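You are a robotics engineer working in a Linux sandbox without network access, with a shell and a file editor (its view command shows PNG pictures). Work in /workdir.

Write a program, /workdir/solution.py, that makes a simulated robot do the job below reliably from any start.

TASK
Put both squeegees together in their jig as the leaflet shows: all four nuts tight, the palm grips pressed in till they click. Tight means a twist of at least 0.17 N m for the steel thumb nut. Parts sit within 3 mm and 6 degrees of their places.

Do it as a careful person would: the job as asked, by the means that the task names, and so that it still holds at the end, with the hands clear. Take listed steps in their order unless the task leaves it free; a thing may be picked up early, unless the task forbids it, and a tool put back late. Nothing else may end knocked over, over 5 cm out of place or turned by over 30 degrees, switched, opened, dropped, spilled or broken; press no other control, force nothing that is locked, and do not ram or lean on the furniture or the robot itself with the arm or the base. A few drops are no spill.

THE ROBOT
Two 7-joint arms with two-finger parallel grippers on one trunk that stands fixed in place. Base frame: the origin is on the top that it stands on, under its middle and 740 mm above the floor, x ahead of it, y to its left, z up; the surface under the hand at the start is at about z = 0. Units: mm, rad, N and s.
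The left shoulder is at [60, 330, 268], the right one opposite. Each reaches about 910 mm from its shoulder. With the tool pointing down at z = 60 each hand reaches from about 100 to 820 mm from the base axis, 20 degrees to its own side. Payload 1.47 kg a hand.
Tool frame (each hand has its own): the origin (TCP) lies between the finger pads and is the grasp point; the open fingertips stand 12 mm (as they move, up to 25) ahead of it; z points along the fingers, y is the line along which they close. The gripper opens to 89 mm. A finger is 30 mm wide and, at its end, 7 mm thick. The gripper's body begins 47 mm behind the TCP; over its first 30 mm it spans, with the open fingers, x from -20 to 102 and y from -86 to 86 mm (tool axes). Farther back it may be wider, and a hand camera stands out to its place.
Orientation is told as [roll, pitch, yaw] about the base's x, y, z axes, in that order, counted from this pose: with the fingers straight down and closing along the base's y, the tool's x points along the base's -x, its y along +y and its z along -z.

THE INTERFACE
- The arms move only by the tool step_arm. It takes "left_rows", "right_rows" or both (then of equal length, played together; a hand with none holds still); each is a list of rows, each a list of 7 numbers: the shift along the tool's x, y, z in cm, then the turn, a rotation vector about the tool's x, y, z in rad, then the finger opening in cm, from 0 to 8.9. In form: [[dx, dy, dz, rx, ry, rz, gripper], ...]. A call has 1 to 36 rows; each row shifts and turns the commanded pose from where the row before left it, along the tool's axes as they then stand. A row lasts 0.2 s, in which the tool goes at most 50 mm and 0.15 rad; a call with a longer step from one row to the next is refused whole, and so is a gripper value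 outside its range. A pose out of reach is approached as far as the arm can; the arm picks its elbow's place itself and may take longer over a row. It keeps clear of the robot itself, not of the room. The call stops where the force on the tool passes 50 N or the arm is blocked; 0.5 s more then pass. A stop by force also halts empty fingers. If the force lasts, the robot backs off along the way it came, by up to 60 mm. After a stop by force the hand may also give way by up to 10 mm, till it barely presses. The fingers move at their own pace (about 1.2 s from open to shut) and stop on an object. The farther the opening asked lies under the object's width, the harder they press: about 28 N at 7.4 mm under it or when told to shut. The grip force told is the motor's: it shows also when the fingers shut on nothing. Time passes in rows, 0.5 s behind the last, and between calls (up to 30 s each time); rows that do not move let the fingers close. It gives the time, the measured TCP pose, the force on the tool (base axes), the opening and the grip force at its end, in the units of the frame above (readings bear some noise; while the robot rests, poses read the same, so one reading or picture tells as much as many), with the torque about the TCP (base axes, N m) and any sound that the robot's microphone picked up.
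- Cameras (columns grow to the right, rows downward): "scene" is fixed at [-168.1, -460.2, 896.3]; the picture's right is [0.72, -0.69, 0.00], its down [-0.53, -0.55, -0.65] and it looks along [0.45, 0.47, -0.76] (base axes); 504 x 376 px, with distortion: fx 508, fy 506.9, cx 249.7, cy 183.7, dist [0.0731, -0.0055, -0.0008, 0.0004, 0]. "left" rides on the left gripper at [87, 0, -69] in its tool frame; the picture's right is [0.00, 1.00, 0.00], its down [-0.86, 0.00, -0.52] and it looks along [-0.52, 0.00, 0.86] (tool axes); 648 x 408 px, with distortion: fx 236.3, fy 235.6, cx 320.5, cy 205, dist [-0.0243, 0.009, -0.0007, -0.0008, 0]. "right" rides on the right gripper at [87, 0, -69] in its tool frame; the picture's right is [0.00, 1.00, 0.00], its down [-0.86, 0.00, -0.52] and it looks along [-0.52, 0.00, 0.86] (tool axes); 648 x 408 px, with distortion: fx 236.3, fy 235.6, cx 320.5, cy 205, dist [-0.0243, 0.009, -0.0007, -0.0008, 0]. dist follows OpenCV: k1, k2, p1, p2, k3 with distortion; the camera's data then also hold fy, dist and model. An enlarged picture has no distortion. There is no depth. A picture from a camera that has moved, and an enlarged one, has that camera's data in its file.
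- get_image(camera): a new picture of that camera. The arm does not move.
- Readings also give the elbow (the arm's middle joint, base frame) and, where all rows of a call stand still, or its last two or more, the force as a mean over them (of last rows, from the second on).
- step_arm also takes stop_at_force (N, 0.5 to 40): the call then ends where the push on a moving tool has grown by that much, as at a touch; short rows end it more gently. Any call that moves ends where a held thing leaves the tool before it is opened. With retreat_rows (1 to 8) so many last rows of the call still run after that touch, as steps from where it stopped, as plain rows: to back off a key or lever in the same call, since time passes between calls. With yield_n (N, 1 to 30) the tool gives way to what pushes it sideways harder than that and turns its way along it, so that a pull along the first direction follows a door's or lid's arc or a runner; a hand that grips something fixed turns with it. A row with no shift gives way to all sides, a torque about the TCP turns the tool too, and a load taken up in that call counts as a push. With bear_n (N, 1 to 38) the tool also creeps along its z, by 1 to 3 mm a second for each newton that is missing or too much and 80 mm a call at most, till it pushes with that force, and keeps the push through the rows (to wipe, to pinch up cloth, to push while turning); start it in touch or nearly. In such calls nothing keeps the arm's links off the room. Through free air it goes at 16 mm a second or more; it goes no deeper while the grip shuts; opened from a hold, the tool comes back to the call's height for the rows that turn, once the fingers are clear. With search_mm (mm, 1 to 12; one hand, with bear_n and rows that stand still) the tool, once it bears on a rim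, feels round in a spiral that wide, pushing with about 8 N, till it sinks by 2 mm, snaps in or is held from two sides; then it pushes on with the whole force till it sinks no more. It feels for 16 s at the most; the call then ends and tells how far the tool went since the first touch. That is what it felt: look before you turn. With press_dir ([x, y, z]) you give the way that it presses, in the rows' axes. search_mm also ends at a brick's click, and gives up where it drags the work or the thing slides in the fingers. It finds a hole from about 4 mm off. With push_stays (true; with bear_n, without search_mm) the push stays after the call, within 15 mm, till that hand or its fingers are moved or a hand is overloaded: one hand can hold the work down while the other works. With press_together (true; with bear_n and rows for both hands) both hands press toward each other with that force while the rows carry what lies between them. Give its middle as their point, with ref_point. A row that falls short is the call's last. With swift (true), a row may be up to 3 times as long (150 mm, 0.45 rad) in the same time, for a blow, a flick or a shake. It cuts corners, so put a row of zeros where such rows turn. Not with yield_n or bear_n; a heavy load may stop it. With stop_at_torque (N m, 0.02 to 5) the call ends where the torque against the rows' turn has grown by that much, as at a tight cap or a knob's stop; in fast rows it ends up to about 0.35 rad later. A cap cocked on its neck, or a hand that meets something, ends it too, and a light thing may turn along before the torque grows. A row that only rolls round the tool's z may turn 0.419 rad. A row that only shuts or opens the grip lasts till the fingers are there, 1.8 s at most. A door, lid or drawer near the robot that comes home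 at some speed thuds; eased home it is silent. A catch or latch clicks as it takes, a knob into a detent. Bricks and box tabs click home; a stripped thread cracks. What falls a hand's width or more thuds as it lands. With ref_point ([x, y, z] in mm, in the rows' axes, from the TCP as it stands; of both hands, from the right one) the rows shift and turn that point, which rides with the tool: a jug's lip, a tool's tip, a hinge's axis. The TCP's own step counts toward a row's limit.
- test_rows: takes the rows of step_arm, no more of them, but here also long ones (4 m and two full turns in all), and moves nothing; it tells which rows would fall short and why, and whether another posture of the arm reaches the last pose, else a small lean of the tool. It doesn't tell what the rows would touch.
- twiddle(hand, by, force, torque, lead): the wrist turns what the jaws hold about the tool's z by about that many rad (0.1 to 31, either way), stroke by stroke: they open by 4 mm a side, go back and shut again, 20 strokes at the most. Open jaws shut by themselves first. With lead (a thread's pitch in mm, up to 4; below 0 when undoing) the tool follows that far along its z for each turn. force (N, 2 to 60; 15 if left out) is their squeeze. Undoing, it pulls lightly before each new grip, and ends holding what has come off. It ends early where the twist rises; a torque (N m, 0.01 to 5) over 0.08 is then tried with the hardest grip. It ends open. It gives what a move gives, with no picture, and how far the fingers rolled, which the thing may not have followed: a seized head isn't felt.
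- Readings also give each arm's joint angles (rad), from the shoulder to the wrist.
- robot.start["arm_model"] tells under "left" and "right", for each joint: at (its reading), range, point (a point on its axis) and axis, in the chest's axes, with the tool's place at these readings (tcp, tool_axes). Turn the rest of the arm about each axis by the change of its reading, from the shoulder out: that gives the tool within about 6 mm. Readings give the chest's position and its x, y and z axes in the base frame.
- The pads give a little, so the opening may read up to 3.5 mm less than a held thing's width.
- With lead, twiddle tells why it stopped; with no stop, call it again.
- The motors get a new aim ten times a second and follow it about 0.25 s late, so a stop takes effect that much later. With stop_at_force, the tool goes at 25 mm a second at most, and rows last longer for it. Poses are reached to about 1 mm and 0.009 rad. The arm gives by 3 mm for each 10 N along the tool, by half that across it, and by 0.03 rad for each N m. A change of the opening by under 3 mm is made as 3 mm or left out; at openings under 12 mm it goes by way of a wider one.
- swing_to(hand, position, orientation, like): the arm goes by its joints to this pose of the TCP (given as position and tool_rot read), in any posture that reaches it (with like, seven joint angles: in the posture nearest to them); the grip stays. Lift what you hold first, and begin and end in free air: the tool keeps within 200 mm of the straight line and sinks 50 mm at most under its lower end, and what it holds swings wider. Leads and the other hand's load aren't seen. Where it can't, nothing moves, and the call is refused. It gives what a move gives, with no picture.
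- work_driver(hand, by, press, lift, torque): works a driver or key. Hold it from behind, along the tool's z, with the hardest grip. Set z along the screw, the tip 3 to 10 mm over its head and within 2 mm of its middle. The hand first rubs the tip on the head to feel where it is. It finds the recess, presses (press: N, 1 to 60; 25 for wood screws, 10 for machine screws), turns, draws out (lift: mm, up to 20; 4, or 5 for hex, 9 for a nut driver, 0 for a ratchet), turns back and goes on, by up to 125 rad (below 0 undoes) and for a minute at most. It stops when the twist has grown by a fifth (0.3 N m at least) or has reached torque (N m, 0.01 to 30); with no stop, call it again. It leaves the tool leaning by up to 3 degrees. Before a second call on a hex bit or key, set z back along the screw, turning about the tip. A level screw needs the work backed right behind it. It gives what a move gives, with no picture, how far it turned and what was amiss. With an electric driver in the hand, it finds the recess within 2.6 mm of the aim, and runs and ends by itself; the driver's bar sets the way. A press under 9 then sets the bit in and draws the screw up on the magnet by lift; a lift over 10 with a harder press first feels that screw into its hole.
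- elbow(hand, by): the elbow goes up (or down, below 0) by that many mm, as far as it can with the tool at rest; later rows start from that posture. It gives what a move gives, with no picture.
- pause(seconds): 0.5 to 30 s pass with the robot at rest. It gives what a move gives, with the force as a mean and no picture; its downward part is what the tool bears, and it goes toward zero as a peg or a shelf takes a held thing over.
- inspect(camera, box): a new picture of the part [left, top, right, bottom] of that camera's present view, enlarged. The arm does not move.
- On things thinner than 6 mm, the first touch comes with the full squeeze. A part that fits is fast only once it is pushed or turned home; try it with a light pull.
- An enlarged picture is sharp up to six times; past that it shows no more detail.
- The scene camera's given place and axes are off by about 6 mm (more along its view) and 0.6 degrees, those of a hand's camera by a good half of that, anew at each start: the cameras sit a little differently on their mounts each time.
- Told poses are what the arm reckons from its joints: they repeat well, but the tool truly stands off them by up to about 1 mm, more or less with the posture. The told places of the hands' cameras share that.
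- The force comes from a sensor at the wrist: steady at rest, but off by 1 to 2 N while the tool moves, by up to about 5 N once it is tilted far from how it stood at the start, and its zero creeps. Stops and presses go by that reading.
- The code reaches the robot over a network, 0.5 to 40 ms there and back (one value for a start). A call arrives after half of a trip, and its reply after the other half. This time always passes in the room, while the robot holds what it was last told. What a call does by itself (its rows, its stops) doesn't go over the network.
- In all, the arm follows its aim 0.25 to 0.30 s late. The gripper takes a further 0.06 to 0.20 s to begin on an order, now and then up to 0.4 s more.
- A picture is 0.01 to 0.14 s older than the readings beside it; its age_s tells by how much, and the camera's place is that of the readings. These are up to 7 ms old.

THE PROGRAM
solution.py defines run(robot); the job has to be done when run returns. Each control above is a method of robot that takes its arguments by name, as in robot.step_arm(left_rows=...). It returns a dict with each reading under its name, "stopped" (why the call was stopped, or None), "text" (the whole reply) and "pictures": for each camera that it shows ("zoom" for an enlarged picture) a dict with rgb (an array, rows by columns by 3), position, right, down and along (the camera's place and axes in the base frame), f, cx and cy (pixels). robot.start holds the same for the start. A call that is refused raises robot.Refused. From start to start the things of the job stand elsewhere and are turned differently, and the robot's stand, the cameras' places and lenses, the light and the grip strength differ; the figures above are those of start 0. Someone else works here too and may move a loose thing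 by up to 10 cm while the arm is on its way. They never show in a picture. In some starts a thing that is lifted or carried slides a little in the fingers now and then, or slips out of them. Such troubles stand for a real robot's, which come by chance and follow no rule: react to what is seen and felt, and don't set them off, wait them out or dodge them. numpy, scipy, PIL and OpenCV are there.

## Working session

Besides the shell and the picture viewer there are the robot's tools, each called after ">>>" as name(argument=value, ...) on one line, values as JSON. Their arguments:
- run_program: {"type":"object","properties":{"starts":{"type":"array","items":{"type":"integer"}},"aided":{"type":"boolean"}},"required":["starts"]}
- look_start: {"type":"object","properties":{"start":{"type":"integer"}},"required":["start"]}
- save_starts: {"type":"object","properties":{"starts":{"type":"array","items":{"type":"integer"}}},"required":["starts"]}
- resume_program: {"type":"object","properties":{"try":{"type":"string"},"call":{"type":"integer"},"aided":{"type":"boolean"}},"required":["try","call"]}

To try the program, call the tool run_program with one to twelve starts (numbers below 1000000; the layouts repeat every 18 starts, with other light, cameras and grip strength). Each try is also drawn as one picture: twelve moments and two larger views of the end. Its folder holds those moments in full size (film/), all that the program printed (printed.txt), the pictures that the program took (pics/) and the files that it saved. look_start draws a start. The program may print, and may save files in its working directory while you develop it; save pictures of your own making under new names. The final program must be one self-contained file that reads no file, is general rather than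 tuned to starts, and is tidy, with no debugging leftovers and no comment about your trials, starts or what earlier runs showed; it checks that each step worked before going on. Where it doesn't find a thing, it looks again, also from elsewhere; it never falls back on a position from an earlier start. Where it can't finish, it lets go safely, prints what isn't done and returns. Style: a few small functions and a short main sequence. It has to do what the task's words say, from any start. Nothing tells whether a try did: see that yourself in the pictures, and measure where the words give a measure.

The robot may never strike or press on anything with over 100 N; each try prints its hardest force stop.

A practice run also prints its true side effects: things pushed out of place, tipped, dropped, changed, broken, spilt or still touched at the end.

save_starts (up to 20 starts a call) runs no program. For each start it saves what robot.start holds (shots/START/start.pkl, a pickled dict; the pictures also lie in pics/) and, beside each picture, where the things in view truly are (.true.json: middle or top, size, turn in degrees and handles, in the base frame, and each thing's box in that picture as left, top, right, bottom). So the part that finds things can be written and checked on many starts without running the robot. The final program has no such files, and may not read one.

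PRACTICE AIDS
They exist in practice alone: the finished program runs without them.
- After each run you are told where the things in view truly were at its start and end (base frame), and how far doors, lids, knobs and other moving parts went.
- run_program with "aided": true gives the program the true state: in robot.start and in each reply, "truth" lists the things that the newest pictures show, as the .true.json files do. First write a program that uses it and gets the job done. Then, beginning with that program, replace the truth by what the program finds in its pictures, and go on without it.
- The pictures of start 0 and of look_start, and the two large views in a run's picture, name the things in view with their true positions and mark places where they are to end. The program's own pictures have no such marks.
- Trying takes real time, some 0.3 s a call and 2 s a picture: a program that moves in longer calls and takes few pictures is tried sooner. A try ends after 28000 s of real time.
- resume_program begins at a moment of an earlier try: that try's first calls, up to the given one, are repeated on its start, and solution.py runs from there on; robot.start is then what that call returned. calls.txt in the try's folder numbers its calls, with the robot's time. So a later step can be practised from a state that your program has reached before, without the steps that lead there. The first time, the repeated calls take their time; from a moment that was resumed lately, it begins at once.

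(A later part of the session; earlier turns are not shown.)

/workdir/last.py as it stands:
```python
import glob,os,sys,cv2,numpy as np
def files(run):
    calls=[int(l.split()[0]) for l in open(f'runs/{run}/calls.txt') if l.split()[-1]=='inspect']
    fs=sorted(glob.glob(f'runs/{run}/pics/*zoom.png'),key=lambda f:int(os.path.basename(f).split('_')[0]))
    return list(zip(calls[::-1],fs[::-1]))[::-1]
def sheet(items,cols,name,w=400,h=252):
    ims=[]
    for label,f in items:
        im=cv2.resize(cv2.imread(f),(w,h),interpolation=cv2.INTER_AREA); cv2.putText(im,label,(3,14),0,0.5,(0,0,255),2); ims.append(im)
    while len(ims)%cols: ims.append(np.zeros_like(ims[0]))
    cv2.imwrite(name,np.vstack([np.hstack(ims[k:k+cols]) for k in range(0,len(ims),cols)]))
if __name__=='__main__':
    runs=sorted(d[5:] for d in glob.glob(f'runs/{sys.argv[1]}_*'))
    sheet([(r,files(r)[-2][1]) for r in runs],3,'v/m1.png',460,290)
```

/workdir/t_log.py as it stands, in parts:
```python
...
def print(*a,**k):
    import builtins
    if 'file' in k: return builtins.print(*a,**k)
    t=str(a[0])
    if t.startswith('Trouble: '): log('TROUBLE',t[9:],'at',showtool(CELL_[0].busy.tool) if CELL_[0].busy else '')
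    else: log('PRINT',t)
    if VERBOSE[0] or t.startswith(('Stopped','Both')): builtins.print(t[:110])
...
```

>>> run_program(starts=[1080,1081,1083,1084,1085,1087,1088,1089,1082,1093,1095,1097])

```text
start 1080: the program ran to its end; ended at 1747 s after 741 calls; force stops 0; side effects: none; picture: runs/039_start1080/film.png
truly, at the start (base frame, mm): squeegee jig middle [370.0, -20.0, 12.0], turned -90.0 degrees; long squeegee holder middle [513.0, 352.0, 25.0], turned 69.0 degrees; green squeegee rubber middle [389.0, -315.0, 20.0], turned -90.0 degrees; long clamp strip middle [314.0, 275.0, 19.0], turned -90.0 degrees; short squeegee holder middle [488.0, -315.0, 25.0], turned -90.0 degrees; orange squeegee rubber middle [389.0, 275.0, 20.0], turned -90.0 degrees; short clamp strip middle [314.0, -315.0, 19.0], turned -90.0 degrees; steel thumb nut middle [151.0, 229.0, 9.0], turned -22.0 degrees; steel thumb nut middle [233.0, 362.0, 17.0], turned -22.0 degrees; palm grip middle [234.0, 147.0, 16.0], turned 144.0 degrees; steel thumb nut middle [250.0, -360.0, 17.0], turned -90.0 degrees; steel thumb nut middle [243.0, -459.0, 17.0], turned 104.0 degrees; palm grip middle [250.0, -245.0, 16.0], turned -90.0 degrees; squeegees parts board middle [380.0, -315.0, 8.0], turned -90.0 degrees; squeegees parts board middle [380.0, 275.0, 8.0], turned -90.0 degrees; leaflet middle [662.0, -47.0, 133.0], turned -89.0 degrees
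truly, at the end (base frame, mm): squeegee jig middle [370.0, -20.0, 12.0], turned -90.0 degrees; long squeegee holder middle [440.0, -19.0, 35.0], turned -90.0 degrees; green squeegee rubber middle [407.0, -19.0, 29.0], turned -90.0 degrees; long clamp strip middle [417.0, -20.0, 38.0], turned -90.0 degrees; short squeegee holder middle [318.0, -19.0, 35.0], turned -90.0 degrees; orange squeegee rubber middle [286.0, -20.0, 29.0], turned -90.0 degrees; short clamp strip middle [294.0, -19.0, 38.0], turned -90.0 degrees; steel thumb nut middle [294.0, -62.0, 51.0], turned -49.0 degrees; steel thumb nut middle [416.0, 41.0, 51.0], turned -80.0 degrees; palm grip middle [335.0, -19.0, 48.0], turned 90.0 degrees; steel thumb nut middle [416.0, -79.0, 51.0], turned -60.0 degrees; steel thumb nut middle [294.0, 22.0, 51.0], turned -170.0 degrees; palm grip middle [457.0, -19.0, 48.0], turned -90.0 degrees
Trouble: the left arm was stopped: stopped in row 2 (left hand): the held thing left the tool; the commanded pose is now the measured one
Both squeegees are put together.

start 1081: the program ran to its end; ended at 1660 s after 684 calls; force stops 0; side effects: none; picture: runs/039_start1081/film.png
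truly, at the start (base frame, mm): squeegee jig middle [370.0, 180.0, 12.0], turned -90.0 degrees; long squeegee holder middle [540.0, 504.0, 25.0], turned -143.0 degrees; green squeegee rubber middle [389.0, -115.0, 20.0], turned -90.0 degrees; long clamp strip middle [314.0, 475.0, 19.0], turned -90.0 degrees; short squeegee holder middle [514.0, -215.0, 25.0], turned -2.0 degrees; orange squeegee rubber middle [389.0, 475.0, 20.0], turned -90.0 degrees; short clamp strip middle [314.0, -115.0, 19.0], turned -90.0 degrees; steel thumb nut middle [252.0, 586.0, 17.0], turned -173.0 degrees; steel thumb nut middle [263.0, 441.0, 17.0], turned 53.0 degrees; palm grip middle [183.0, 630.0, 13.0], turned 166.0 degrees; palm grip middle [261.0, -83.0, 16.0], turned 66.0 degrees; leaflet middle [660.0, 181.0, 133.0], turned -91.0 degrees; squeegees parts board middle [380.0, -115.0, 8.0], turned -90.0 degrees; squeegees parts board middle [380.0, 475.0, 8.0], turned -90.0 degrees
truly, at the end (base frame, mm): squeegee jig middle [370.0, 180.0, 12.0], turned -90.0 degrees; long squeegee holder middle [440.0, 180.0, 35.0], turned -90.0 degrees; green squeegee rubber middle [408.0, 180.0, 29.0], turned -90.0 degrees; long clamp strip middle [417.0, 180.0, 38.0], turned 90.0 degrees; short squeegee holder middle [318.0, 180.0, 35.0], turned -90.0 degrees; orange squeegee rubber middle [286.0, 179.0, 29.0], turned -90.0 degrees; short clamp strip middle [294.0, 180.0, 38.0], turned -89.0 degrees; steel thumb nut middle [417.0, 120.0, 51.0], turned 94.0 degrees; steel thumb nut middle [417.0, 240.0, 51.0], turned 11.0 degrees; palm grip middle [335.0, 180.0, 48.0], turned 90.0 degrees; steel thumb nut middle [295.0, 222.0, 51.0], turned -51.0 degrees; steel thumb nut middle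 [295.0, 138.0, 51.0], turned -73.0 degrees; palm grip middle [457.0, 180.0, 48.0], turned 90.0 degrees; squeegees parts board middle [380.0, 475.0, 8.0], turned -90.0 degrees
Both squeegees are put together.

start 1083: the program ran to its end; ended at 1707 s after 713 calls; force stops 0; side effects: none; picture: runs/039_start1083/film.png
truly, at the start (base frame, mm): squeegee jig middle [370.0, -120.0, 12.0], turned -90.0 degrees; long squeegee holder middle [532.0, 241.0, 25.0], turned 24.0 degrees; green squeegee rubber middle [389.0, -415.0, 20.0], turned -90.0 degrees; long clamp strip middle [306.0, 170.0, 19.0], turned -91.0 degrees; short squeegee holder middle [541.0, -498.0, 25.0], turned -91.0 degrees; orange squeegee rubber middle [381.0, 169.0, 20.0], turned -91.0 degrees; short clamp strip middle [314.0, -415.0, 19.0], turned -90.0 degrees; steel thumb nut middle [214.0, 262.0, 17.0], turned 85.0 degrees; steel thumb nut middle [206.0, 169.0, 17.0], turned -64.0 degrees; palm grip middle [177.0, 92.0, 8.0], turned -85.0 degrees; steel thumb nut middle [272.0, -461.0, 17.0], turned 177.0 degrees; steel thumb nut middle [217.0, -517.0, 17.0], turned 28.0 degrees; palm grip middle [255.0, -365.0, 16.0], turned 81.0 degrees; leaflet middle [655.0, -120.0, 133.0], turned -90.0 degrees; squeegees parts board middle [372.0, 170.0, 8.0], turned -91.0 degrees
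truly, at the end (base frame, mm): squeegee jig middle [370.0, -120.0, 12.0], turned -90.0 degrees; long squeegee holder middle [440.0, -120.0, 35.0], turned -90.0 degrees; green squeegee rubber middle [408.0, -121.0, 29.0], turned -90.0 degrees; long clamp strip middle [417.0, -121.0, 38.0], turned -90.0 degrees; short squeegee holder middle [318.0, -120.0, 35.0], turned -90.0 degrees; orange squeegee rubber middle [286.0, -120.0, 29.0], turned -90.0 degrees; short clamp strip middle [295.0, -119.0, 38.0], turned 90.0 degrees; steel thumb nut middle [295.0, -162.0, 51.0], turned 49.0 degrees; steel thumb nut middle [295.0, -78.0, 51.0], turned -84.0 degrees; palm grip middle [457.0, -120.0, 48.0], turned -90.0 degrees; steel thumb nut middle [417.0, -60.0, 51.0], turned -135.0 degrees; steel thumb nut middle [417.0, -180.0, 51.0], turned 96.0 degrees; palm grip middle [335.0, -120.0, 48.0], turned -90.0 degrees; squeegees parts board middle [380.0, -415.0, 8.0], turned -90.0 degrees
Both squeegees are put together.

start 1084: the program ran to its end; ended at 1695 s after 721 calls; force stops 0; side effects: none; picture: runs/039_start1084/film.png
truly, at the start (base frame, mm): squeegee jig middle [370.0, -70.0, 12.0], turned -90.0 degrees; long squeegee holder middle [553.0, 284.0, 25.0], turned -33.0 degrees; green squeegee rubber middle [389.0, -365.0, 20.0], turned -90.0 degrees; long clamp strip middle [314.0, 225.0, 19.0], turned -90.0 degrees; short squeegee holder middle [546.0, -443.0, 25.0], turned 6.0 degrees; orange squeegee rubber middle [389.0, 225.0, 20.0], turned -90.0 degrees; short clamp strip middle [314.0, -365.0, 19.0], turned -90.0 degrees; steel thumb nut middle [232.0, 342.0, 17.0], turned 62.0 degrees; steel thumb nut middle [114.0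, 212.0, 9.0], turned -97.0 degrees; palm grip middle [204.0, 168.0, 15.0], turned 21.0 degrees; steel thumb nut middle [260.0, -371.0, 17.0], turned -115.0 degrees; steel thumb nut middle [234.0, -484.0, 17.0], turned -166.0 degrees; palm grip middle [250.0, -295.0, 16.0], turned -90.0 degrees; squeegees parts board middle [380.0, -365.0, 8.0], turned -90.0 degrees; leaflet middle [661.0, -69.0, 133.0], turned -91.0 degrees; squeegees parts board middle [380.0, 225.0, 8.0], turned -90.0 degrees
truly, at the end (base frame, mm): squeegee jig middle [370.0, -70.0, 12.0], turned -90.0 degrees; long squeegee holder middle [440.0, -70.0, 35.0], turned -90.0 degrees; green squeegee rubber middle [408.0, -71.0, 29.0], turned -90.0 degrees; long clamp strip middle [416.0, -70.0, 38.0], turned -90.0 degrees; short squeegee holder middle [318.0, -70.0, 35.0], turned -90.0 degrees; orange squeegee rubber middle [285.0, -70.0, 29.0], turned -90.0 degrees; short clamp strip middle [294.0, -70.0, 38.0], turned 90.0 degrees; steel thumb nut middle [294.0, -112.0, 51.0], turned -12.0 degrees; steel thumb nut middle [294.0, -28.0, 51.0], turned -99.0 degrees; palm grip middle [457.0, -70.0, 48.0], turned -90.0 degrees; steel thumb nut middle [416.0, -10.0, 51.0], turned -25.0 degrees; steel thumb nut middle [416.0, -130.0, 51.0], turned -103.0 degrees; palm grip middle [335.0, -70.0, 48.0], turned -90.0 degrees; squeegees parts board middle [380.0, -365.0, 8.0], turned -90.0 degrees
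Both squeegees are put together.

start 1085: the program ran to its end; ended at 1855 s after 780 calls; force stops 0; side effects: none; picture: runs/039_start1085/film.png
truly, at the start (base frame, mm): squeegee jig middle [370.0, -120.0, 12.0], turned -90.0 degrees; long squeegee holder middle [488.0, 175.0, 25.0], turned -90.0 degrees; green squeegee rubber middle [389.0, -415.0, 20.0], turned -90.0 degrees; long clamp strip middle [314.0, 175.0, 19.0], turned -90.0 degrees; short squeegee holder middle [500.0, -525.0, 25.0], turned 90.0 degrees; orange squeegee rubber middle [389.0, 175.0, 20.0], turned -90.0 degrees; short clamp strip middle [314.0, -415.0, 19.0], turned -90.0 degrees; steel thumb nut middle [126.0, 190.0, 9.0], turned 170.0 degrees; steel thumb nut middle [176.0, 205.0, 9.0], turned 155.0 degrees; palm grip middle [183.0, 88.0, 13.0], turned -11.0 degrees; steel thumb nut middle [250.0, -460.0, 17.0], turned -90.0 degrees; steel thumb nut middle [85.0, -498.0, 9.0], turned 3.0 degrees; palm grip middle [261.0, -369.0, 16.0], turned -88.0 degrees; leaflet middle [655.0, -120.0, 133.0], turned -90.0 degrees; squeegees parts board middle [380.0, 175.0, 8.0], turned -90.0 degrees
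truly, at the end (base frame, mm): squeegee jig middle [370.0, -120.0, 12.0], turned -90.0 degrees; long squeegee holder middle [440.0, -120.0, 35.0], turned -90.0 degrees; green squeegee rubber middle [408.0, -120.0, 29.0], turned -90.0 degrees; long clamp strip middle [416.0, -120.0, 38.0], turned -90.0 degrees; short squeegee holder middle [317.0, -120.0, 35.0], turned -90.0 degrees; orange squeegee rubber middle [285.0, -120.0, 29.0], turned -90.0 degrees; short clamp strip middle [295.0, -120.0, 38.0], turned 90.0 degrees; steel thumb nut middle [416.0, -60.0, 51.0], turned -178.0 degrees; steel thumb nut middle [294.0, -78.0, 51.0], turned 85.0 degrees; palm grip middle [457.0, -120.0, 48.0], turned 90.0 degrees; steel thumb nut middle [294.0, -162.0, 51.0], turned -36.0 degrees; steel thumb nut middle [416.0, -180.0, 51.0], turned 43.0 degrees; palm grip middle [334.0, -120.0, 48.0], turned 90.0 degrees; squeegees parts board middle [380.0, -415.0, 8.0], turned -90.0 degrees
Trouble: the left arm was stopped: stopped in row 2 (left hand): the held thing left the tool; the commanded pose is now the measured one
Both squeegees are put together.

start 1087: the program ran to its end; ended at 1770 s after 780 calls; force stops 0; side effects: none; picture: runs/039_start1087/film.png
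truly, at the start (base frame, mm): squeegee jig middle [320.0, -70.0, 12.0], turned -90.0 degrees; long squeegee holder middle [495.0, 273.0, 25.0], turned -174.0 degrees; green squeegee rubber middle [339.0, -365.0, 20.0], turned -90.0 degrees; short squeegee holder middle [501.0, -415.0, 25.0], turned 124.0 degrees; orange squeegee rubber middle [339.0, 225.0, 20.0], turned -90.0 degrees; short clamp strip middle [264.0, -365.0, 19.0], turned -90.0 degrees; steel thumb nut middle [176.0, 290.0, 17.0], turned 2.0 degrees; palm grip middle [150.0, 113.0, 14.0], turned 120.0 degrees; steel thumb nut middle [216.0, -388.0, 17.0], turned 49.0 degrees; steel thumb nut middle [36.0, -459.0, 9.0], turned 141.0 degrees; palm grip middle [203.0, -311.0, 16.0], turned 101.0 degrees; leaflet middle [605.0, -70.0, 133.0], turned -90.0 degrees; squeegees parts board middle [330.0, -365.0, 8.0], turned -90.0 degrees; squeegees parts board middle [330.0, 225.0, 8.0], turned -90.0 degrees
truly, at the end (base frame, mm): squeegee jig middle [320.0, -70.0, 12.0], turned -90.0 degrees; long squeegee holder middle [390.0, -69.0, 35.0], turned -90.0 degrees; green squeegee rubber middle [358.0, -69.0, 29.0], turned -90.0 degrees; long clamp strip middle [367.0, -69.0, 38.0], turned -90.0 degrees; short squeegee holder middle [268.0, -69.0, 35.0], turned -90.0 degrees; orange squeegee rubber middle [236.0, -70.0, 29.0], turned -90.0 degrees; short clamp strip middle [245.0, -69.0, 38.0], turned 90.0 degrees; steel thumb nut middle [245.0, -111.0, 51.0], turned -48.0 degrees; steel thumb nut middle [367.0, -9.0, 51.0], turned -176.0 degrees; palm grip middle [407.0, -69.0, 48.0], turned 90.0 degrees; steel thumb nut middle [367.0, -129.0, 51.0], turned -103.0 degrees; palm grip middle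 [285.0, -69.0, 48.0], turned 90.0 degrees; squeegees parts board middle [330.0, -365.0, 8.0], turned -90.0 degrees
Trouble: the right arm does not get down far enough
Both squeegees are put together.

start 1088: the program ran to its end; ended at 1777 s after 786 calls; force stops 0; side effects: none; picture: runs/039_start1088/film.png
truly, at the start (base frame, mm): squeegee jig middle [258.0, -74.0, 12.0], turned 84.0 degrees; long squeegee holder middle [437.0, 225.0, 25.0], turned -90.0 degrees; green squeegee rubber middle [339.0, -365.0, 20.0], turned -90.0 degrees; long clamp strip middle [264.0, 225.0, 19.0], turned -90.0 degrees; short squeegee holder middle [438.0, -365.0, 25.0], turned -90.0 degrees; orange squeegee rubber middle [339.0, 225.0, 20.0], turned -90.0 degrees; short clamp strip middle [264.0, -365.0, 19.0], turned -90.0 degrees; steel thumb nut middle [138.0, 204.0, 11.0], turned 79.0 degrees; steel thumb nut middle [76.0, 220.0, 9.0], turned -170.0 degrees; palm grip middle [242.0, 369.0, 16.0], turned -178.0 degrees; steel thumb nut middle [210.0, -374.0, 17.0], turned 51.0 degrees; palm grip middle [200.0, -295.0, 16.0], turned -90.0 degrees; squeegees parts board middle [330.0, 225.0, 8.0], turned -90.0 degrees; leaflet middle [605.0, -70.0, 133.0], turned -90.0 degrees; squeegees parts board middle [330.0, -365.0, 8.0], turned -90.0 degrees
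truly, at the end (base frame, mm): squeegee jig middle [258.0, -74.0, 12.0], turned 83.0 degrees; long squeegee holder middle [189.0, -65.0, 35.0], turned 83.0 degrees; green squeegee rubber middle [222.0, -69.0, 29.0], turned 83.0 degrees; long clamp strip middle [214.0, -68.0, 38.0], turned -97.0 degrees; short squeegee holder middle [310.0, -80.0, 35.0], turned 83.0 degrees; orange squeegee rubber middle [342.0, -83.0, 29.0], turned 83.0 degrees; short clamp strip middle [333.0, -82.0, 38.0], turned 83.0 degrees; steel thumb nut middle [206.0, -127.0, 51.0], turned 0.0 degrees; steel thumb nut middle [220.0, -8.0, 51.0], turned -160.0 degrees; palm grip middle [293.0, -78.0, 48.0], turned 83.0 degrees; steel thumb nut middle [329.0, -124.0, 51.0], turned 43.0 degrees; steel thumb nut middle [338.0, -41.0, 51.0], turned 175.0 degrees; palm grip middle [173.0, -63.0, 48.0], turned -97.0 degrees; squeegees parts board middle [330.0, -365.0, 8.0], turned -90.0 degrees
Both squeegees are put together.

start 1089: the program ran to its end; ended at 1747 s after 768 calls; force stops 0; side effects: none; picture: runs/039_start1089/film.png
truly, at the start (base frame, mm): squeegee jig middle [320.0, -70.0, 12.0], turned -90.0 degrees; long squeegee holder middle [488.0, 244.0, 25.0], turned -35.0 degrees; green squeegee rubber middle [339.0, -365.0, 20.0], turned -90.0 degrees; long clamp strip middle [264.0, 225.0, 19.0], turned -90.0 degrees; short squeegee holder middle [467.0, -420.0, 25.0], turned 23.0 degrees; orange squeegee rubber middle [339.0, 225.0, 20.0], turned -90.0 degrees; short clamp strip middle [264.0, -365.0, 19.0], turned -90.0 degrees; steel thumb nut middle [112.0, 203.0, 9.0], turned 61.0 degrees; steel thumb nut middle [195.0, 361.0, 17.0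], turned 84.0 degrees; palm grip middle [156.0, 106.0, 16.0], turned -18.0 degrees; steel thumb nut middle [200.0, -410.0, 17.0], turned -90.0 degrees; palm grip middle [215.0, -295.0, 16.0], turned -94.0 degrees; leaflet middle [610.0, -72.0, 133.0], turned -89.0 degrees; squeegees parts board middle [330.0, 225.0, 8.0], turned -90.0 degrees; squeegees parts board middle [330.0, -365.0, 8.0], turned -90.0 degrees
truly, at the end (base frame, mm): squeegee jig middle [320.0, -70.0, 12.0], turned -90.0 degrees; long squeegee holder middle [390.0, -69.0, 35.0], turned -90.0 degrees; green squeegee rubber middle [358.0, -70.0, 29.0], turned -90.0 degrees; long clamp strip middle [367.0, -69.0, 38.0], turned -90.0 degrees; short squeegee holder middle [268.0, -70.0, 35.0], turned -90.0 degrees; orange squeegee rubber middle [235.0, -70.0, 29.0], turned -89.0 degrees; short clamp strip middle [245.0, -69.0, 38.0], turned 90.0 degrees; steel thumb nut middle [366.0, -9.0, 51.0], turned 63.0 degrees; steel thumb nut middle [244.0, -28.0, 51.0], turned 7.0 degrees; palm grip middle [407.0, -69.0, 48.0], turned -90.0 degrees; steel thumb nut middle [244.0, -112.0, 51.0], turned -40.0 degrees; steel thumb nut middle [366.0, -129.0, 51.0], turned -114.0 degrees; palm grip middle [285.0, -69.0, 48.0], turned -90.0 degrees; squeegees parts board middle [330.0, -365.0, 8.0], turned -90.0 degrees
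Both squeegees are put together.

start 1082: the program ran to its end; ended at 1922 s after 905 calls; force stops 0; side effects: none; picture: runs/039_start1082/film.png
truly, at the start (base frame, mm): squeegee jig middle [370.0, -120.0, 12.0], turned -90.0 degrees; long squeegee holder middle [564.0, 241.0, 24.0], turned 121.0 degrees; green squeegee rubber middle [389.0, -415.0, 20.0], turned -90.0 degrees; long clamp strip middle [314.0, 175.0, 19.0], turned -90.0 degrees; short squeegee holder middle [514.0, -542.0, 25.0], turned 68.0 degrees; orange squeegee rubber middle [389.0, 175.0, 20.0], turned -90.0 degrees; short clamp strip middle [314.0, -415.0, 19.0], turned -90.0 degrees; steel thumb nut middle [108.0, 187.0, 9.0], turned -119.0 degrees; steel thumb nut middle [197.0, 299.0, 11.0], turned 87.0 degrees; palm grip middle [242.0, 57.0, 16.0], turned 8.0 degrees; steel thumb nut middle [255.0, -426.0, 17.0], turned 169.0 degrees; steel thumb nut middle [266.0, -578.0, 11.0], turned 0.0 degrees; palm grip middle [250.0, -345.0, 16.0], turned -90.0 degrees; leaflet middle [655.0, -120.0, 133.0], turned -90.0 degrees; squeegees parts board middle [380.0, 175.0, 8.0], turned -90.0 degrees; squeegees parts board middle [380.0, -415.0, 8.0], turned -90.0 degrees
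truly, at the end (base frame, mm): squeegee jig middle [370.0, -120.0, 12.0], turned -90.0 degrees; long squeegee holder middle [440.0, -120.0, 35.0], turned -90.0 degrees; green squeegee rubber middle [408.0, -120.0, 29.0], turned -90.0 degrees; long clamp strip middle [417.0, -120.0, 38.0], turned -90.0 degrees; short squeegee holder middle [318.0, -120.0, 35.0], turned -90.0 degrees; orange squeegee rubber middle [285.0, -120.0, 29.0], turned -89.0 degrees; short clamp strip middle [295.0, -119.0, 38.0], turned 90.0 degrees; steel thumb nut middle [416.0, -60.0, 51.0], turned -103.0 degrees; steel thumb nut middle [294.0, -162.0, 51.0], turned 64.0 degrees; palm grip middle [457.0, -120.0, 48.0], turned 90.0 degrees; steel thumb nut middle [417.0, -180.0, 51.0], turned -146.0 degrees; steel thumb nut middle [294.0, -78.0, 51.0], turned 160.0 degrees; palm grip middle [335.0, -120.0, 48.0], turned -90.0 degrees; squeegees parts board middle [380.0, -415.0, 8.0], turned -90.0 degrees
Trouble: the thumb nut slipped out of the fingers
Both squeegees are put together.

start 1093: the program ran to its end; ended at 1852 s after 1127 calls; force stops 0; side effects: none; picture: runs/039_start1093/film.png
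truly, at the start (base frame, mm): squeegee jig middle [370.0, -20.0, 12.0], turned -90.0 degrees; long squeegee holder middle [541.0, 345.0, 25.0], turned 149.0 degrees; green squeegee rubber middle [389.0, -315.0, 20.0], turned -90.0 degrees; long clamp strip middle [314.0, 275.0, 19.0], turned -90.0 degrees; short squeegee holder middle [538.0, -369.0, 25.0], turned 126.0 degrees; orange squeegee rubber middle [389.0, 275.0, 20.0], turned -90.0 degrees; short clamp strip middle [314.0, -315.0, 19.0], turned -90.0 degrees; steel thumb nut middle [137.0, 387.0, 9.0], turned -105.0 degrees; steel thumb nut middle [271.0, 280.0, 17.0], turned -4.0 degrees; palm grip middle [227.0, 151.0, 16.0], turned -76.0 degrees; steel thumb nut middle [250.0, -360.0, 17.0], turned -90.0 degrees; steel thumb nut middle [128.0, -401.0, 9.0], turned -91.0 degrees; palm grip middle [250.0, -245.0, 16.0], turned -90.0 degrees; squeegees parts board middle [380.0, -315.0, 8.0], turned -90.0 degrees; leaflet middle [659.0, -29.0, 133.0], turned -90.0 degrees; squeegees parts board middle [380.0, 275.0, 8.0], turned -90.0 degrees
truly, at the end (base frame, mm): squeegee jig middle [370.0, -20.0, 12.0], turned -90.0 degrees; long squeegee holder middle [440.0, -19.0, 35.0], turned -90.0 degrees; green squeegee rubber middle [407.0, -20.0, 29.0], turned -90.0 degrees; long clamp strip middle [416.0, -19.0, 38.0], turned -90.0 degrees; short squeegee holder middle [318.0, -19.0, 35.0], turned -90.0 degrees; orange squeegee rubber middle [286.0, -19.0, 29.0], turned -90.0 degrees; short clamp strip middle [294.0, -19.0, 38.0], turned -90.0 degrees; steel thumb nut middle [416.0, 41.0, 51.0], turned 174.0 degrees; steel thumb nut middle [294.0, 23.0, 51.0], turned -91.0 degrees; palm grip middle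 [457.0, -19.0, 48.0], turned -90.0 degrees; steel thumb nut middle [416.0, -79.0, 51.0], turned -49.0 degrees; steel thumb nut middle [294.0, -61.0, 51.0], turned -5.0 degrees; palm grip middle [335.0, -19.0, 48.0], turned -90.0 degrees
Trouble: the thumb nut slipped out of the fingers
Trouble: no arm can take the thumb nut to its place
Trouble: no arm can take the thumb nut to its place
Trouble: no arm can take the thumb nut to its place
Both squeegees are put together.

start 1095: the program ran to its end; ended at 2166 s after 992 calls; force stops 0; side effects: none; picture: runs/039_start1095/film.png
truly, at the start (base frame, mm): squeegee jig middle [320.0, -70.0, 12.0], turned -90.0 degrees; long squeegee holder middle [437.0, 225.0, 25.0], turned -90.0 degrees; green squeegee rubber middle [339.0, -365.0, 20.0], turned -90.0 degrees; long clamp strip middle [264.0, 225.0, 19.0], turned -90.0 degrees; short squeegee holder middle [448.0, -409.0, 25.0], turned -109.0 degrees; orange squeegee rubber middle [339.0, 225.0, 20.0], turned -90.0 degrees; short clamp strip middle [264.0, -365.0, 19.0], turned -90.0 degrees; steel thumb nut middle [163.0, 367.0, 17.0], turned 61.0 degrees; steel thumb nut middle [6.0, 224.0, 9.0], turned 9.0 degrees; palm grip middle [156.0, 106.0, 15.0], turned -105.0 degrees; steel thumb nut middle [200.0, -368.0, 17.0], turned -11.0 degrees; palm grip middle [200.0, -295.0, 16.0], turned -90.0 degrees; leaflet middle [608.0, -58.0, 133.0], turned -89.0 degrees; squeegees parts board middle [330.0, -365.0, 8.0], turned -90.0 degrees; squeegees parts board middle [330.0, 225.0, 8.0], turned -90.0 degrees
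truly, at the end (base frame, mm): squeegee jig middle [320.0, -70.0, 12.0], turned -90.0 degrees; long squeegee holder middle [389.0, -69.0, 35.0], turned -90.0 degrees; green squeegee rubber middle [357.0, -69.0, 29.0], turned -90.0 degrees; long clamp strip middle [366.0, -69.0, 38.0], turned -90.0 degrees; short squeegee holder middle [268.0, -69.0, 35.0], turned -90.0 degrees; orange squeegee rubber middle [235.0, -69.0, 29.0], turned -90.0 degrees; short clamp strip middle [244.0, -69.0, 38.0], turned 90.0 degrees; steel thumb nut middle [366.0, -9.0, 51.0], turned -26.0 degrees; steel thumb nut middle [244.0, -111.0, 51.0], turned 62.0 degrees; palm grip middle [406.0, -69.0, 48.0], turned -90.0 degrees; steel thumb nut middle [366.0, -129.0, 51.0], turned -45.0 degrees; steel thumb nut middle [244.0, -27.0, 51.0], turned -139.0 degrees; palm grip middle [285.0, -69.0, 48.0], turned -90.0 degrees; squeegees parts board middle [330.0, -365.0, 8.0], turned -90.0 degrees
Trouble: the short holder is no longer where it was
Trouble: the orange rubber slipped out of the fingers
Trouble: the orange rubber slipped out of the fingers
Trouble: the orange rubber slipped out of the fingers
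Trouble: the short clamp strip slipped out of the fingers
Trouble: the short clamp strip is no longer where it was
Both squeegees are put together.

start 1097: the program ran to its end; ended at 217 s after 154 calls; force stops 0; side effects: none; picture: runs/039_start1097/film.png
truly, at the start (base frame, mm): squeegee jig middle [290.0, -25.0, 12.0], turned 0.0 degrees; long squeegee holder middle [547.0, 307.0, 25.0], turned -125.0 degrees; green squeegee rubber middle [389.0, -315.0, 20.0], turned -90.0 degrees; long clamp strip middle [314.0, 275.0, 19.0], turned -90.0 degrees; short squeegee holder middle [489.0, -416.0, 25.0], turned -77.0 degrees; orange squeegee rubber middle [389.0, 275.0, 20.0], turned -90.0 degrees; short clamp strip middle [314.0, -315.0, 19.0], turned -90.0 degrees; steel thumb nut middle [255.0, 374.0, 17.0], turned 71.0 degrees; steel thumb nut middle [231.0, 270.0, 17.0], turned 106.0 degrees; steel thumb nut middle [250.0, -360.0, 17.0], turned -90.0 degrees; steel thumb nut middle [105.0, -425.0, 9.0], turned -56.0 degrees; palm grip middle [250.0, -245.0, 16.0], turned -90.0 degrees; squeegees parts board middle [380.0, -315.0, 8.0], turned -90.0 degrees; leaflet middle [655.0, -20.0, 133.0], turned -90.0 degrees; squeegees parts board middle [380.0, 275.0, 8.0], turned -90.0 degrees
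truly, at the end (base frame, mm): squeegee jig middle [290.0, -25.0, 12.0], turned 0.0 degrees; long squeegee holder middle [547.0, 307.0, 25.0], turned -125.0 degrees; green squeegee rubber middle [389.0, -315.0, 20.0], turned -90.0 degrees; long clamp strip middle [314.0, 275.0, 19.0], turned -90.0 degrees; short squeegee holder middle [489.0, -416.0, 25.0], turned -77.0 degrees; orange squeegee rubber middle [389.0, 275.0, 20.0], turned -90.0 degrees; short clamp strip middle [314.0, -315.0, 19.0], turned -90.0 degrees; steel thumb nut middle [255.0, 374.0, 17.0], turned 71.0 degrees; steel thumb nut middle [231.0, 270.0, 17.0], turned 106.0 degrees; steel thumb nut middle [250.0, -360.0, 17.0], turned -90.0 degrees; steel thumb nut middle [105.0, -425.0, 9.0], turned -56.0 degrees; palm grip middle [250.0, -245.0, 16.0], turned -90.0 degrees
Stopped, since the jig, the leaflet or the rubbers are not to be seen. Not fitted: short holder, long holder, orange rubber, green rubber, short clamp strip, long clamp strip, thumb nut, thumb nut, thumb nut, thumb nut, palm grip, palm grip.
```

```bash
cd /workdir; python - <<'E'
from last import *
f=files('039_start1097'); print([c for c,_ in f])
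sheet([(str(c),p) for c,p in f[:16]],4,'v/m1.png',420,330)
E
```

```text
[13, 16, 19, 22, 27, 31, 34, 37, 42, 45, 48, 51, 56, 59, 62, 65, 70, 73, 76, 79, 84, 87, 90, 93, 98, 101, 104, 108, 113, 116, 119, 123, 128, 132, 135, 138, 143, 146, 149, 152]
```

View /workdir/v/m1.png

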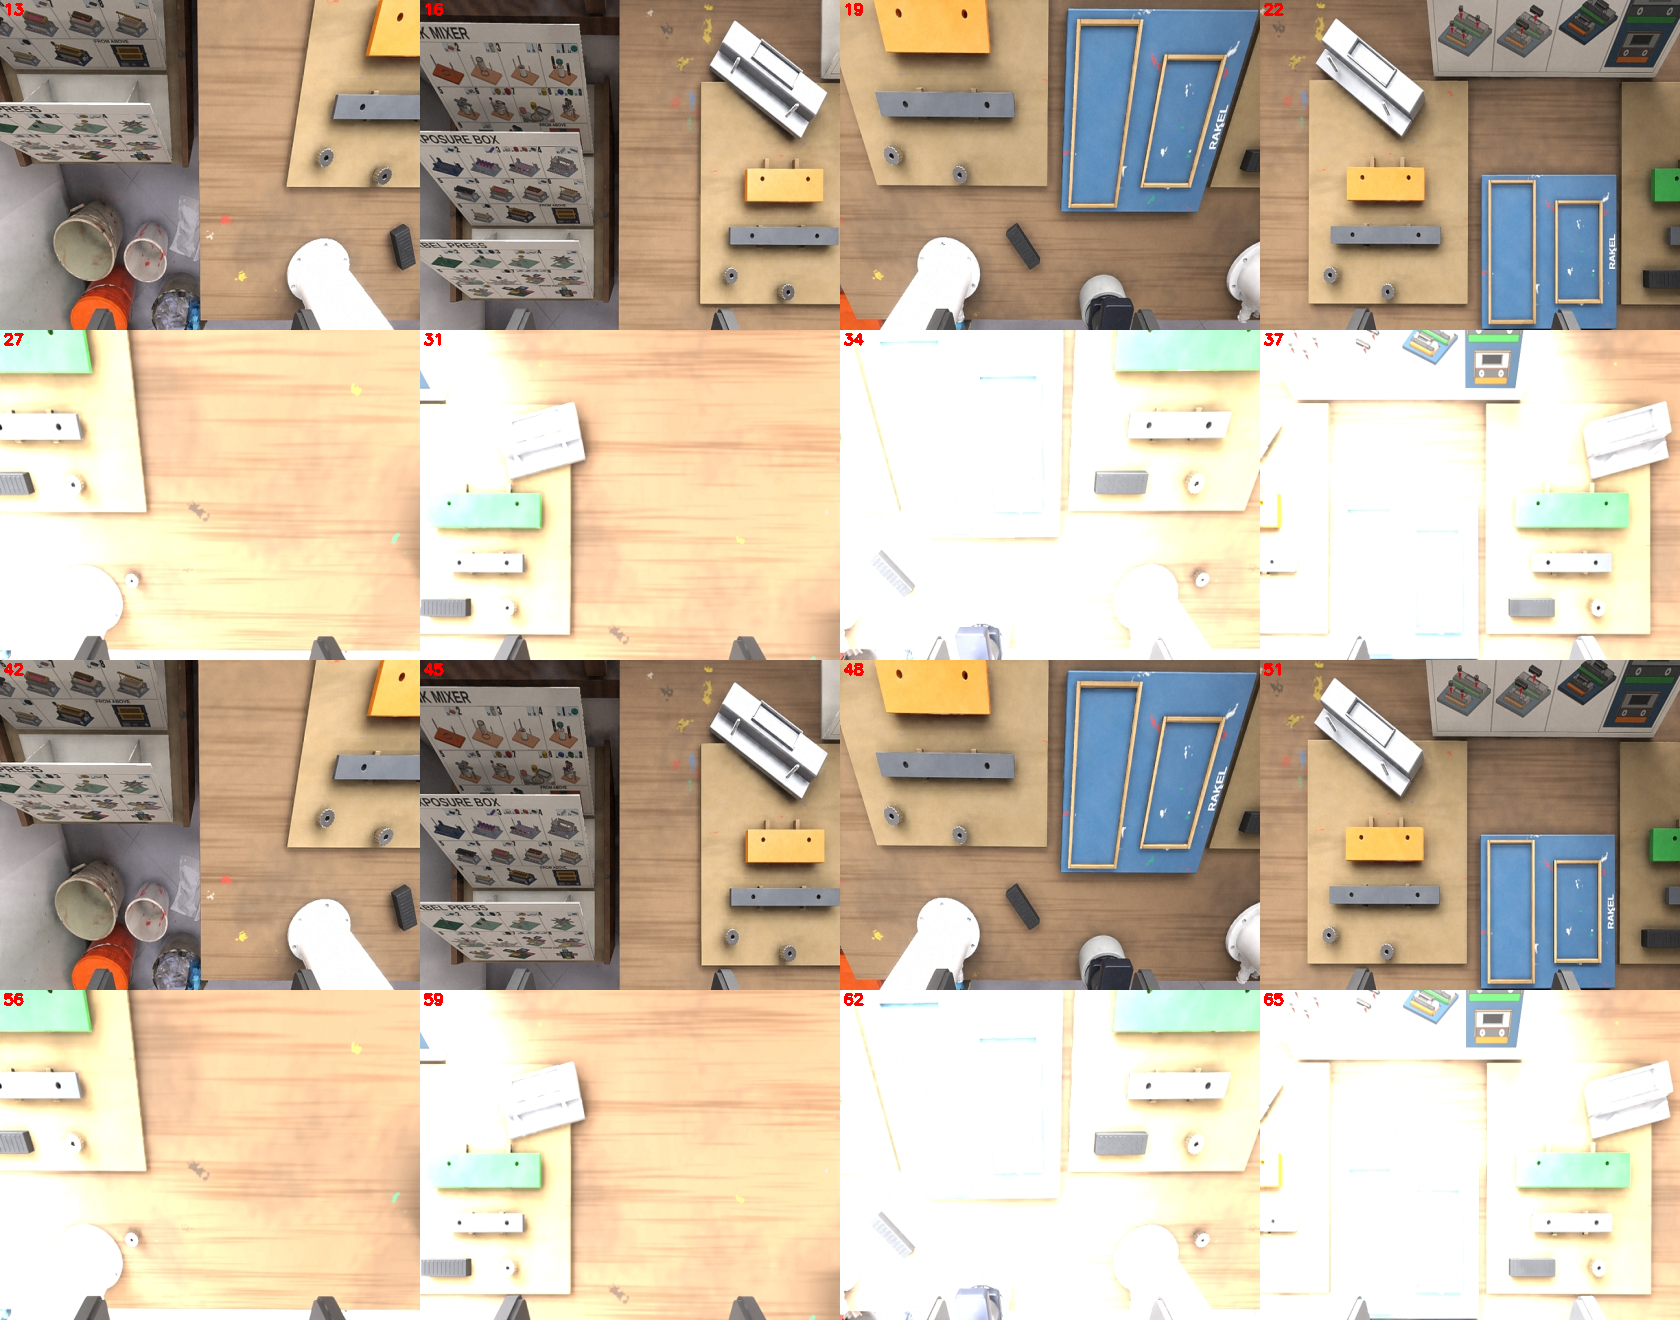

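>>> save_starts(starts=[1097,17,35,53,71,89,107,125,143,161,179,215,233,251,269,287,305,323,341,359])

```text
shots/1097: start.pkl, pics/000_scene.true.json, pics/000_right.true.json, pics/000_left.true.json
shots/17: start.pkl, pics/000_scene.true.json, pics/000_right.true.json, pics/000_left.true.json
shots/35: start.pkl, pics/000_scene.true.json, pics/000_right.true.json, pics/000_left.true.json
shots/53: start.pkl, pics/000_scene.true.json, pics/000_right.true.json, pics/000_left.true.json
shots/71: start.pkl, pics/000_scene.true.json, pics/000_right.true.json, pics/000_left.true.json
shots/89: start.pkl, pics/000_scene.true.json, pics/000_right.true.json, pics/000_left.true.json
shots/107: start.pkl, pics/000_scene.true.json, pics/000_right.true.json, pics/000_left.true.json
shots/125: start.pkl, pics/000_scene.true.json, pics/000_right.true.json, pics/000_left.true.json
shots/143: start.pkl, pics/000_scene.true.json, pics/000_right.true.json, pics/000_left.true.json
shots/161: start.pkl, pics/000_scene.true.json, pics/000_right.true.json, pics/000_left.true.json
shots/179: start.pkl, pics/000_scene.true.json, pics/000_right.true.json, pics/000_left.true.json
shots/215: start.pkl, pics/000_scene.true.json, pics/000_right.true.json, pics/000_left.true.json
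shots/233: start.pkl, pics/000_scene.true.json, pics/000_right.true.json, pics/000_left.true.json
shots/251: start.pkl, pics/000_scene.true.json, pics/000_right.true.json, pics/000_left.true.json
shots/269: start.pkl, pics/000_scene.true.json, pics/000_right.true.json, pics/000_left.true.json
shots/287: start.pkl, pics/000_scene.true.json, pics/000_right.true.json, pics/000_left.true.json
shots/305: start.pkl, pics/000_scene.true.json, pics/000_right.true.json, pics/000_left.true.json
shots/323: start.pkl, pics/000_scene.true.json, pics/000_right.true.json, pics/000_left.true.json
shots/341: start.pkl, pics/000_scene.true.json, pics/000_right.true.json, pics/000_left.true.json
shots/359: start.pkl, pics/000_scene.true.json, pics/000_right.true.json, pics/000_left.true.json
```

```bash
cd /workdir && ls runs/039_start1097/pics | head; ls shots | head -80; ls shots/1097/pics; python - <<'E'
from last import *
import glob
items=[]
for s in (1097,17,35,53,71,89):
    for c in ('scene','left','right'): items.append((f'{s} {c}',glob.glob(f'shots/{s}/pics/*{c}.png')[0]))
sheet(items,6,'v/m1.png',300,200)
E
```

```text
000_left.json
000_left.png
000_right.json
000_right.png
000_scene.json
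000_scene.png
015_zoom.json
015_zoom.png
019_zoom.json
019_zoom.png
0
1
10
107
1097
11
12
125
13
14
143
15
16
161
17
179
2
215
233
251
269
287
3
305
323
341
35
359
4
5
53
6
7
71
8
89
9
000_left.json
000_left.png
000_left.true.json
000_right.json
000_right.png
000_right.true.json
000_scene.json
000_scene.png
000_scene.true.json
```

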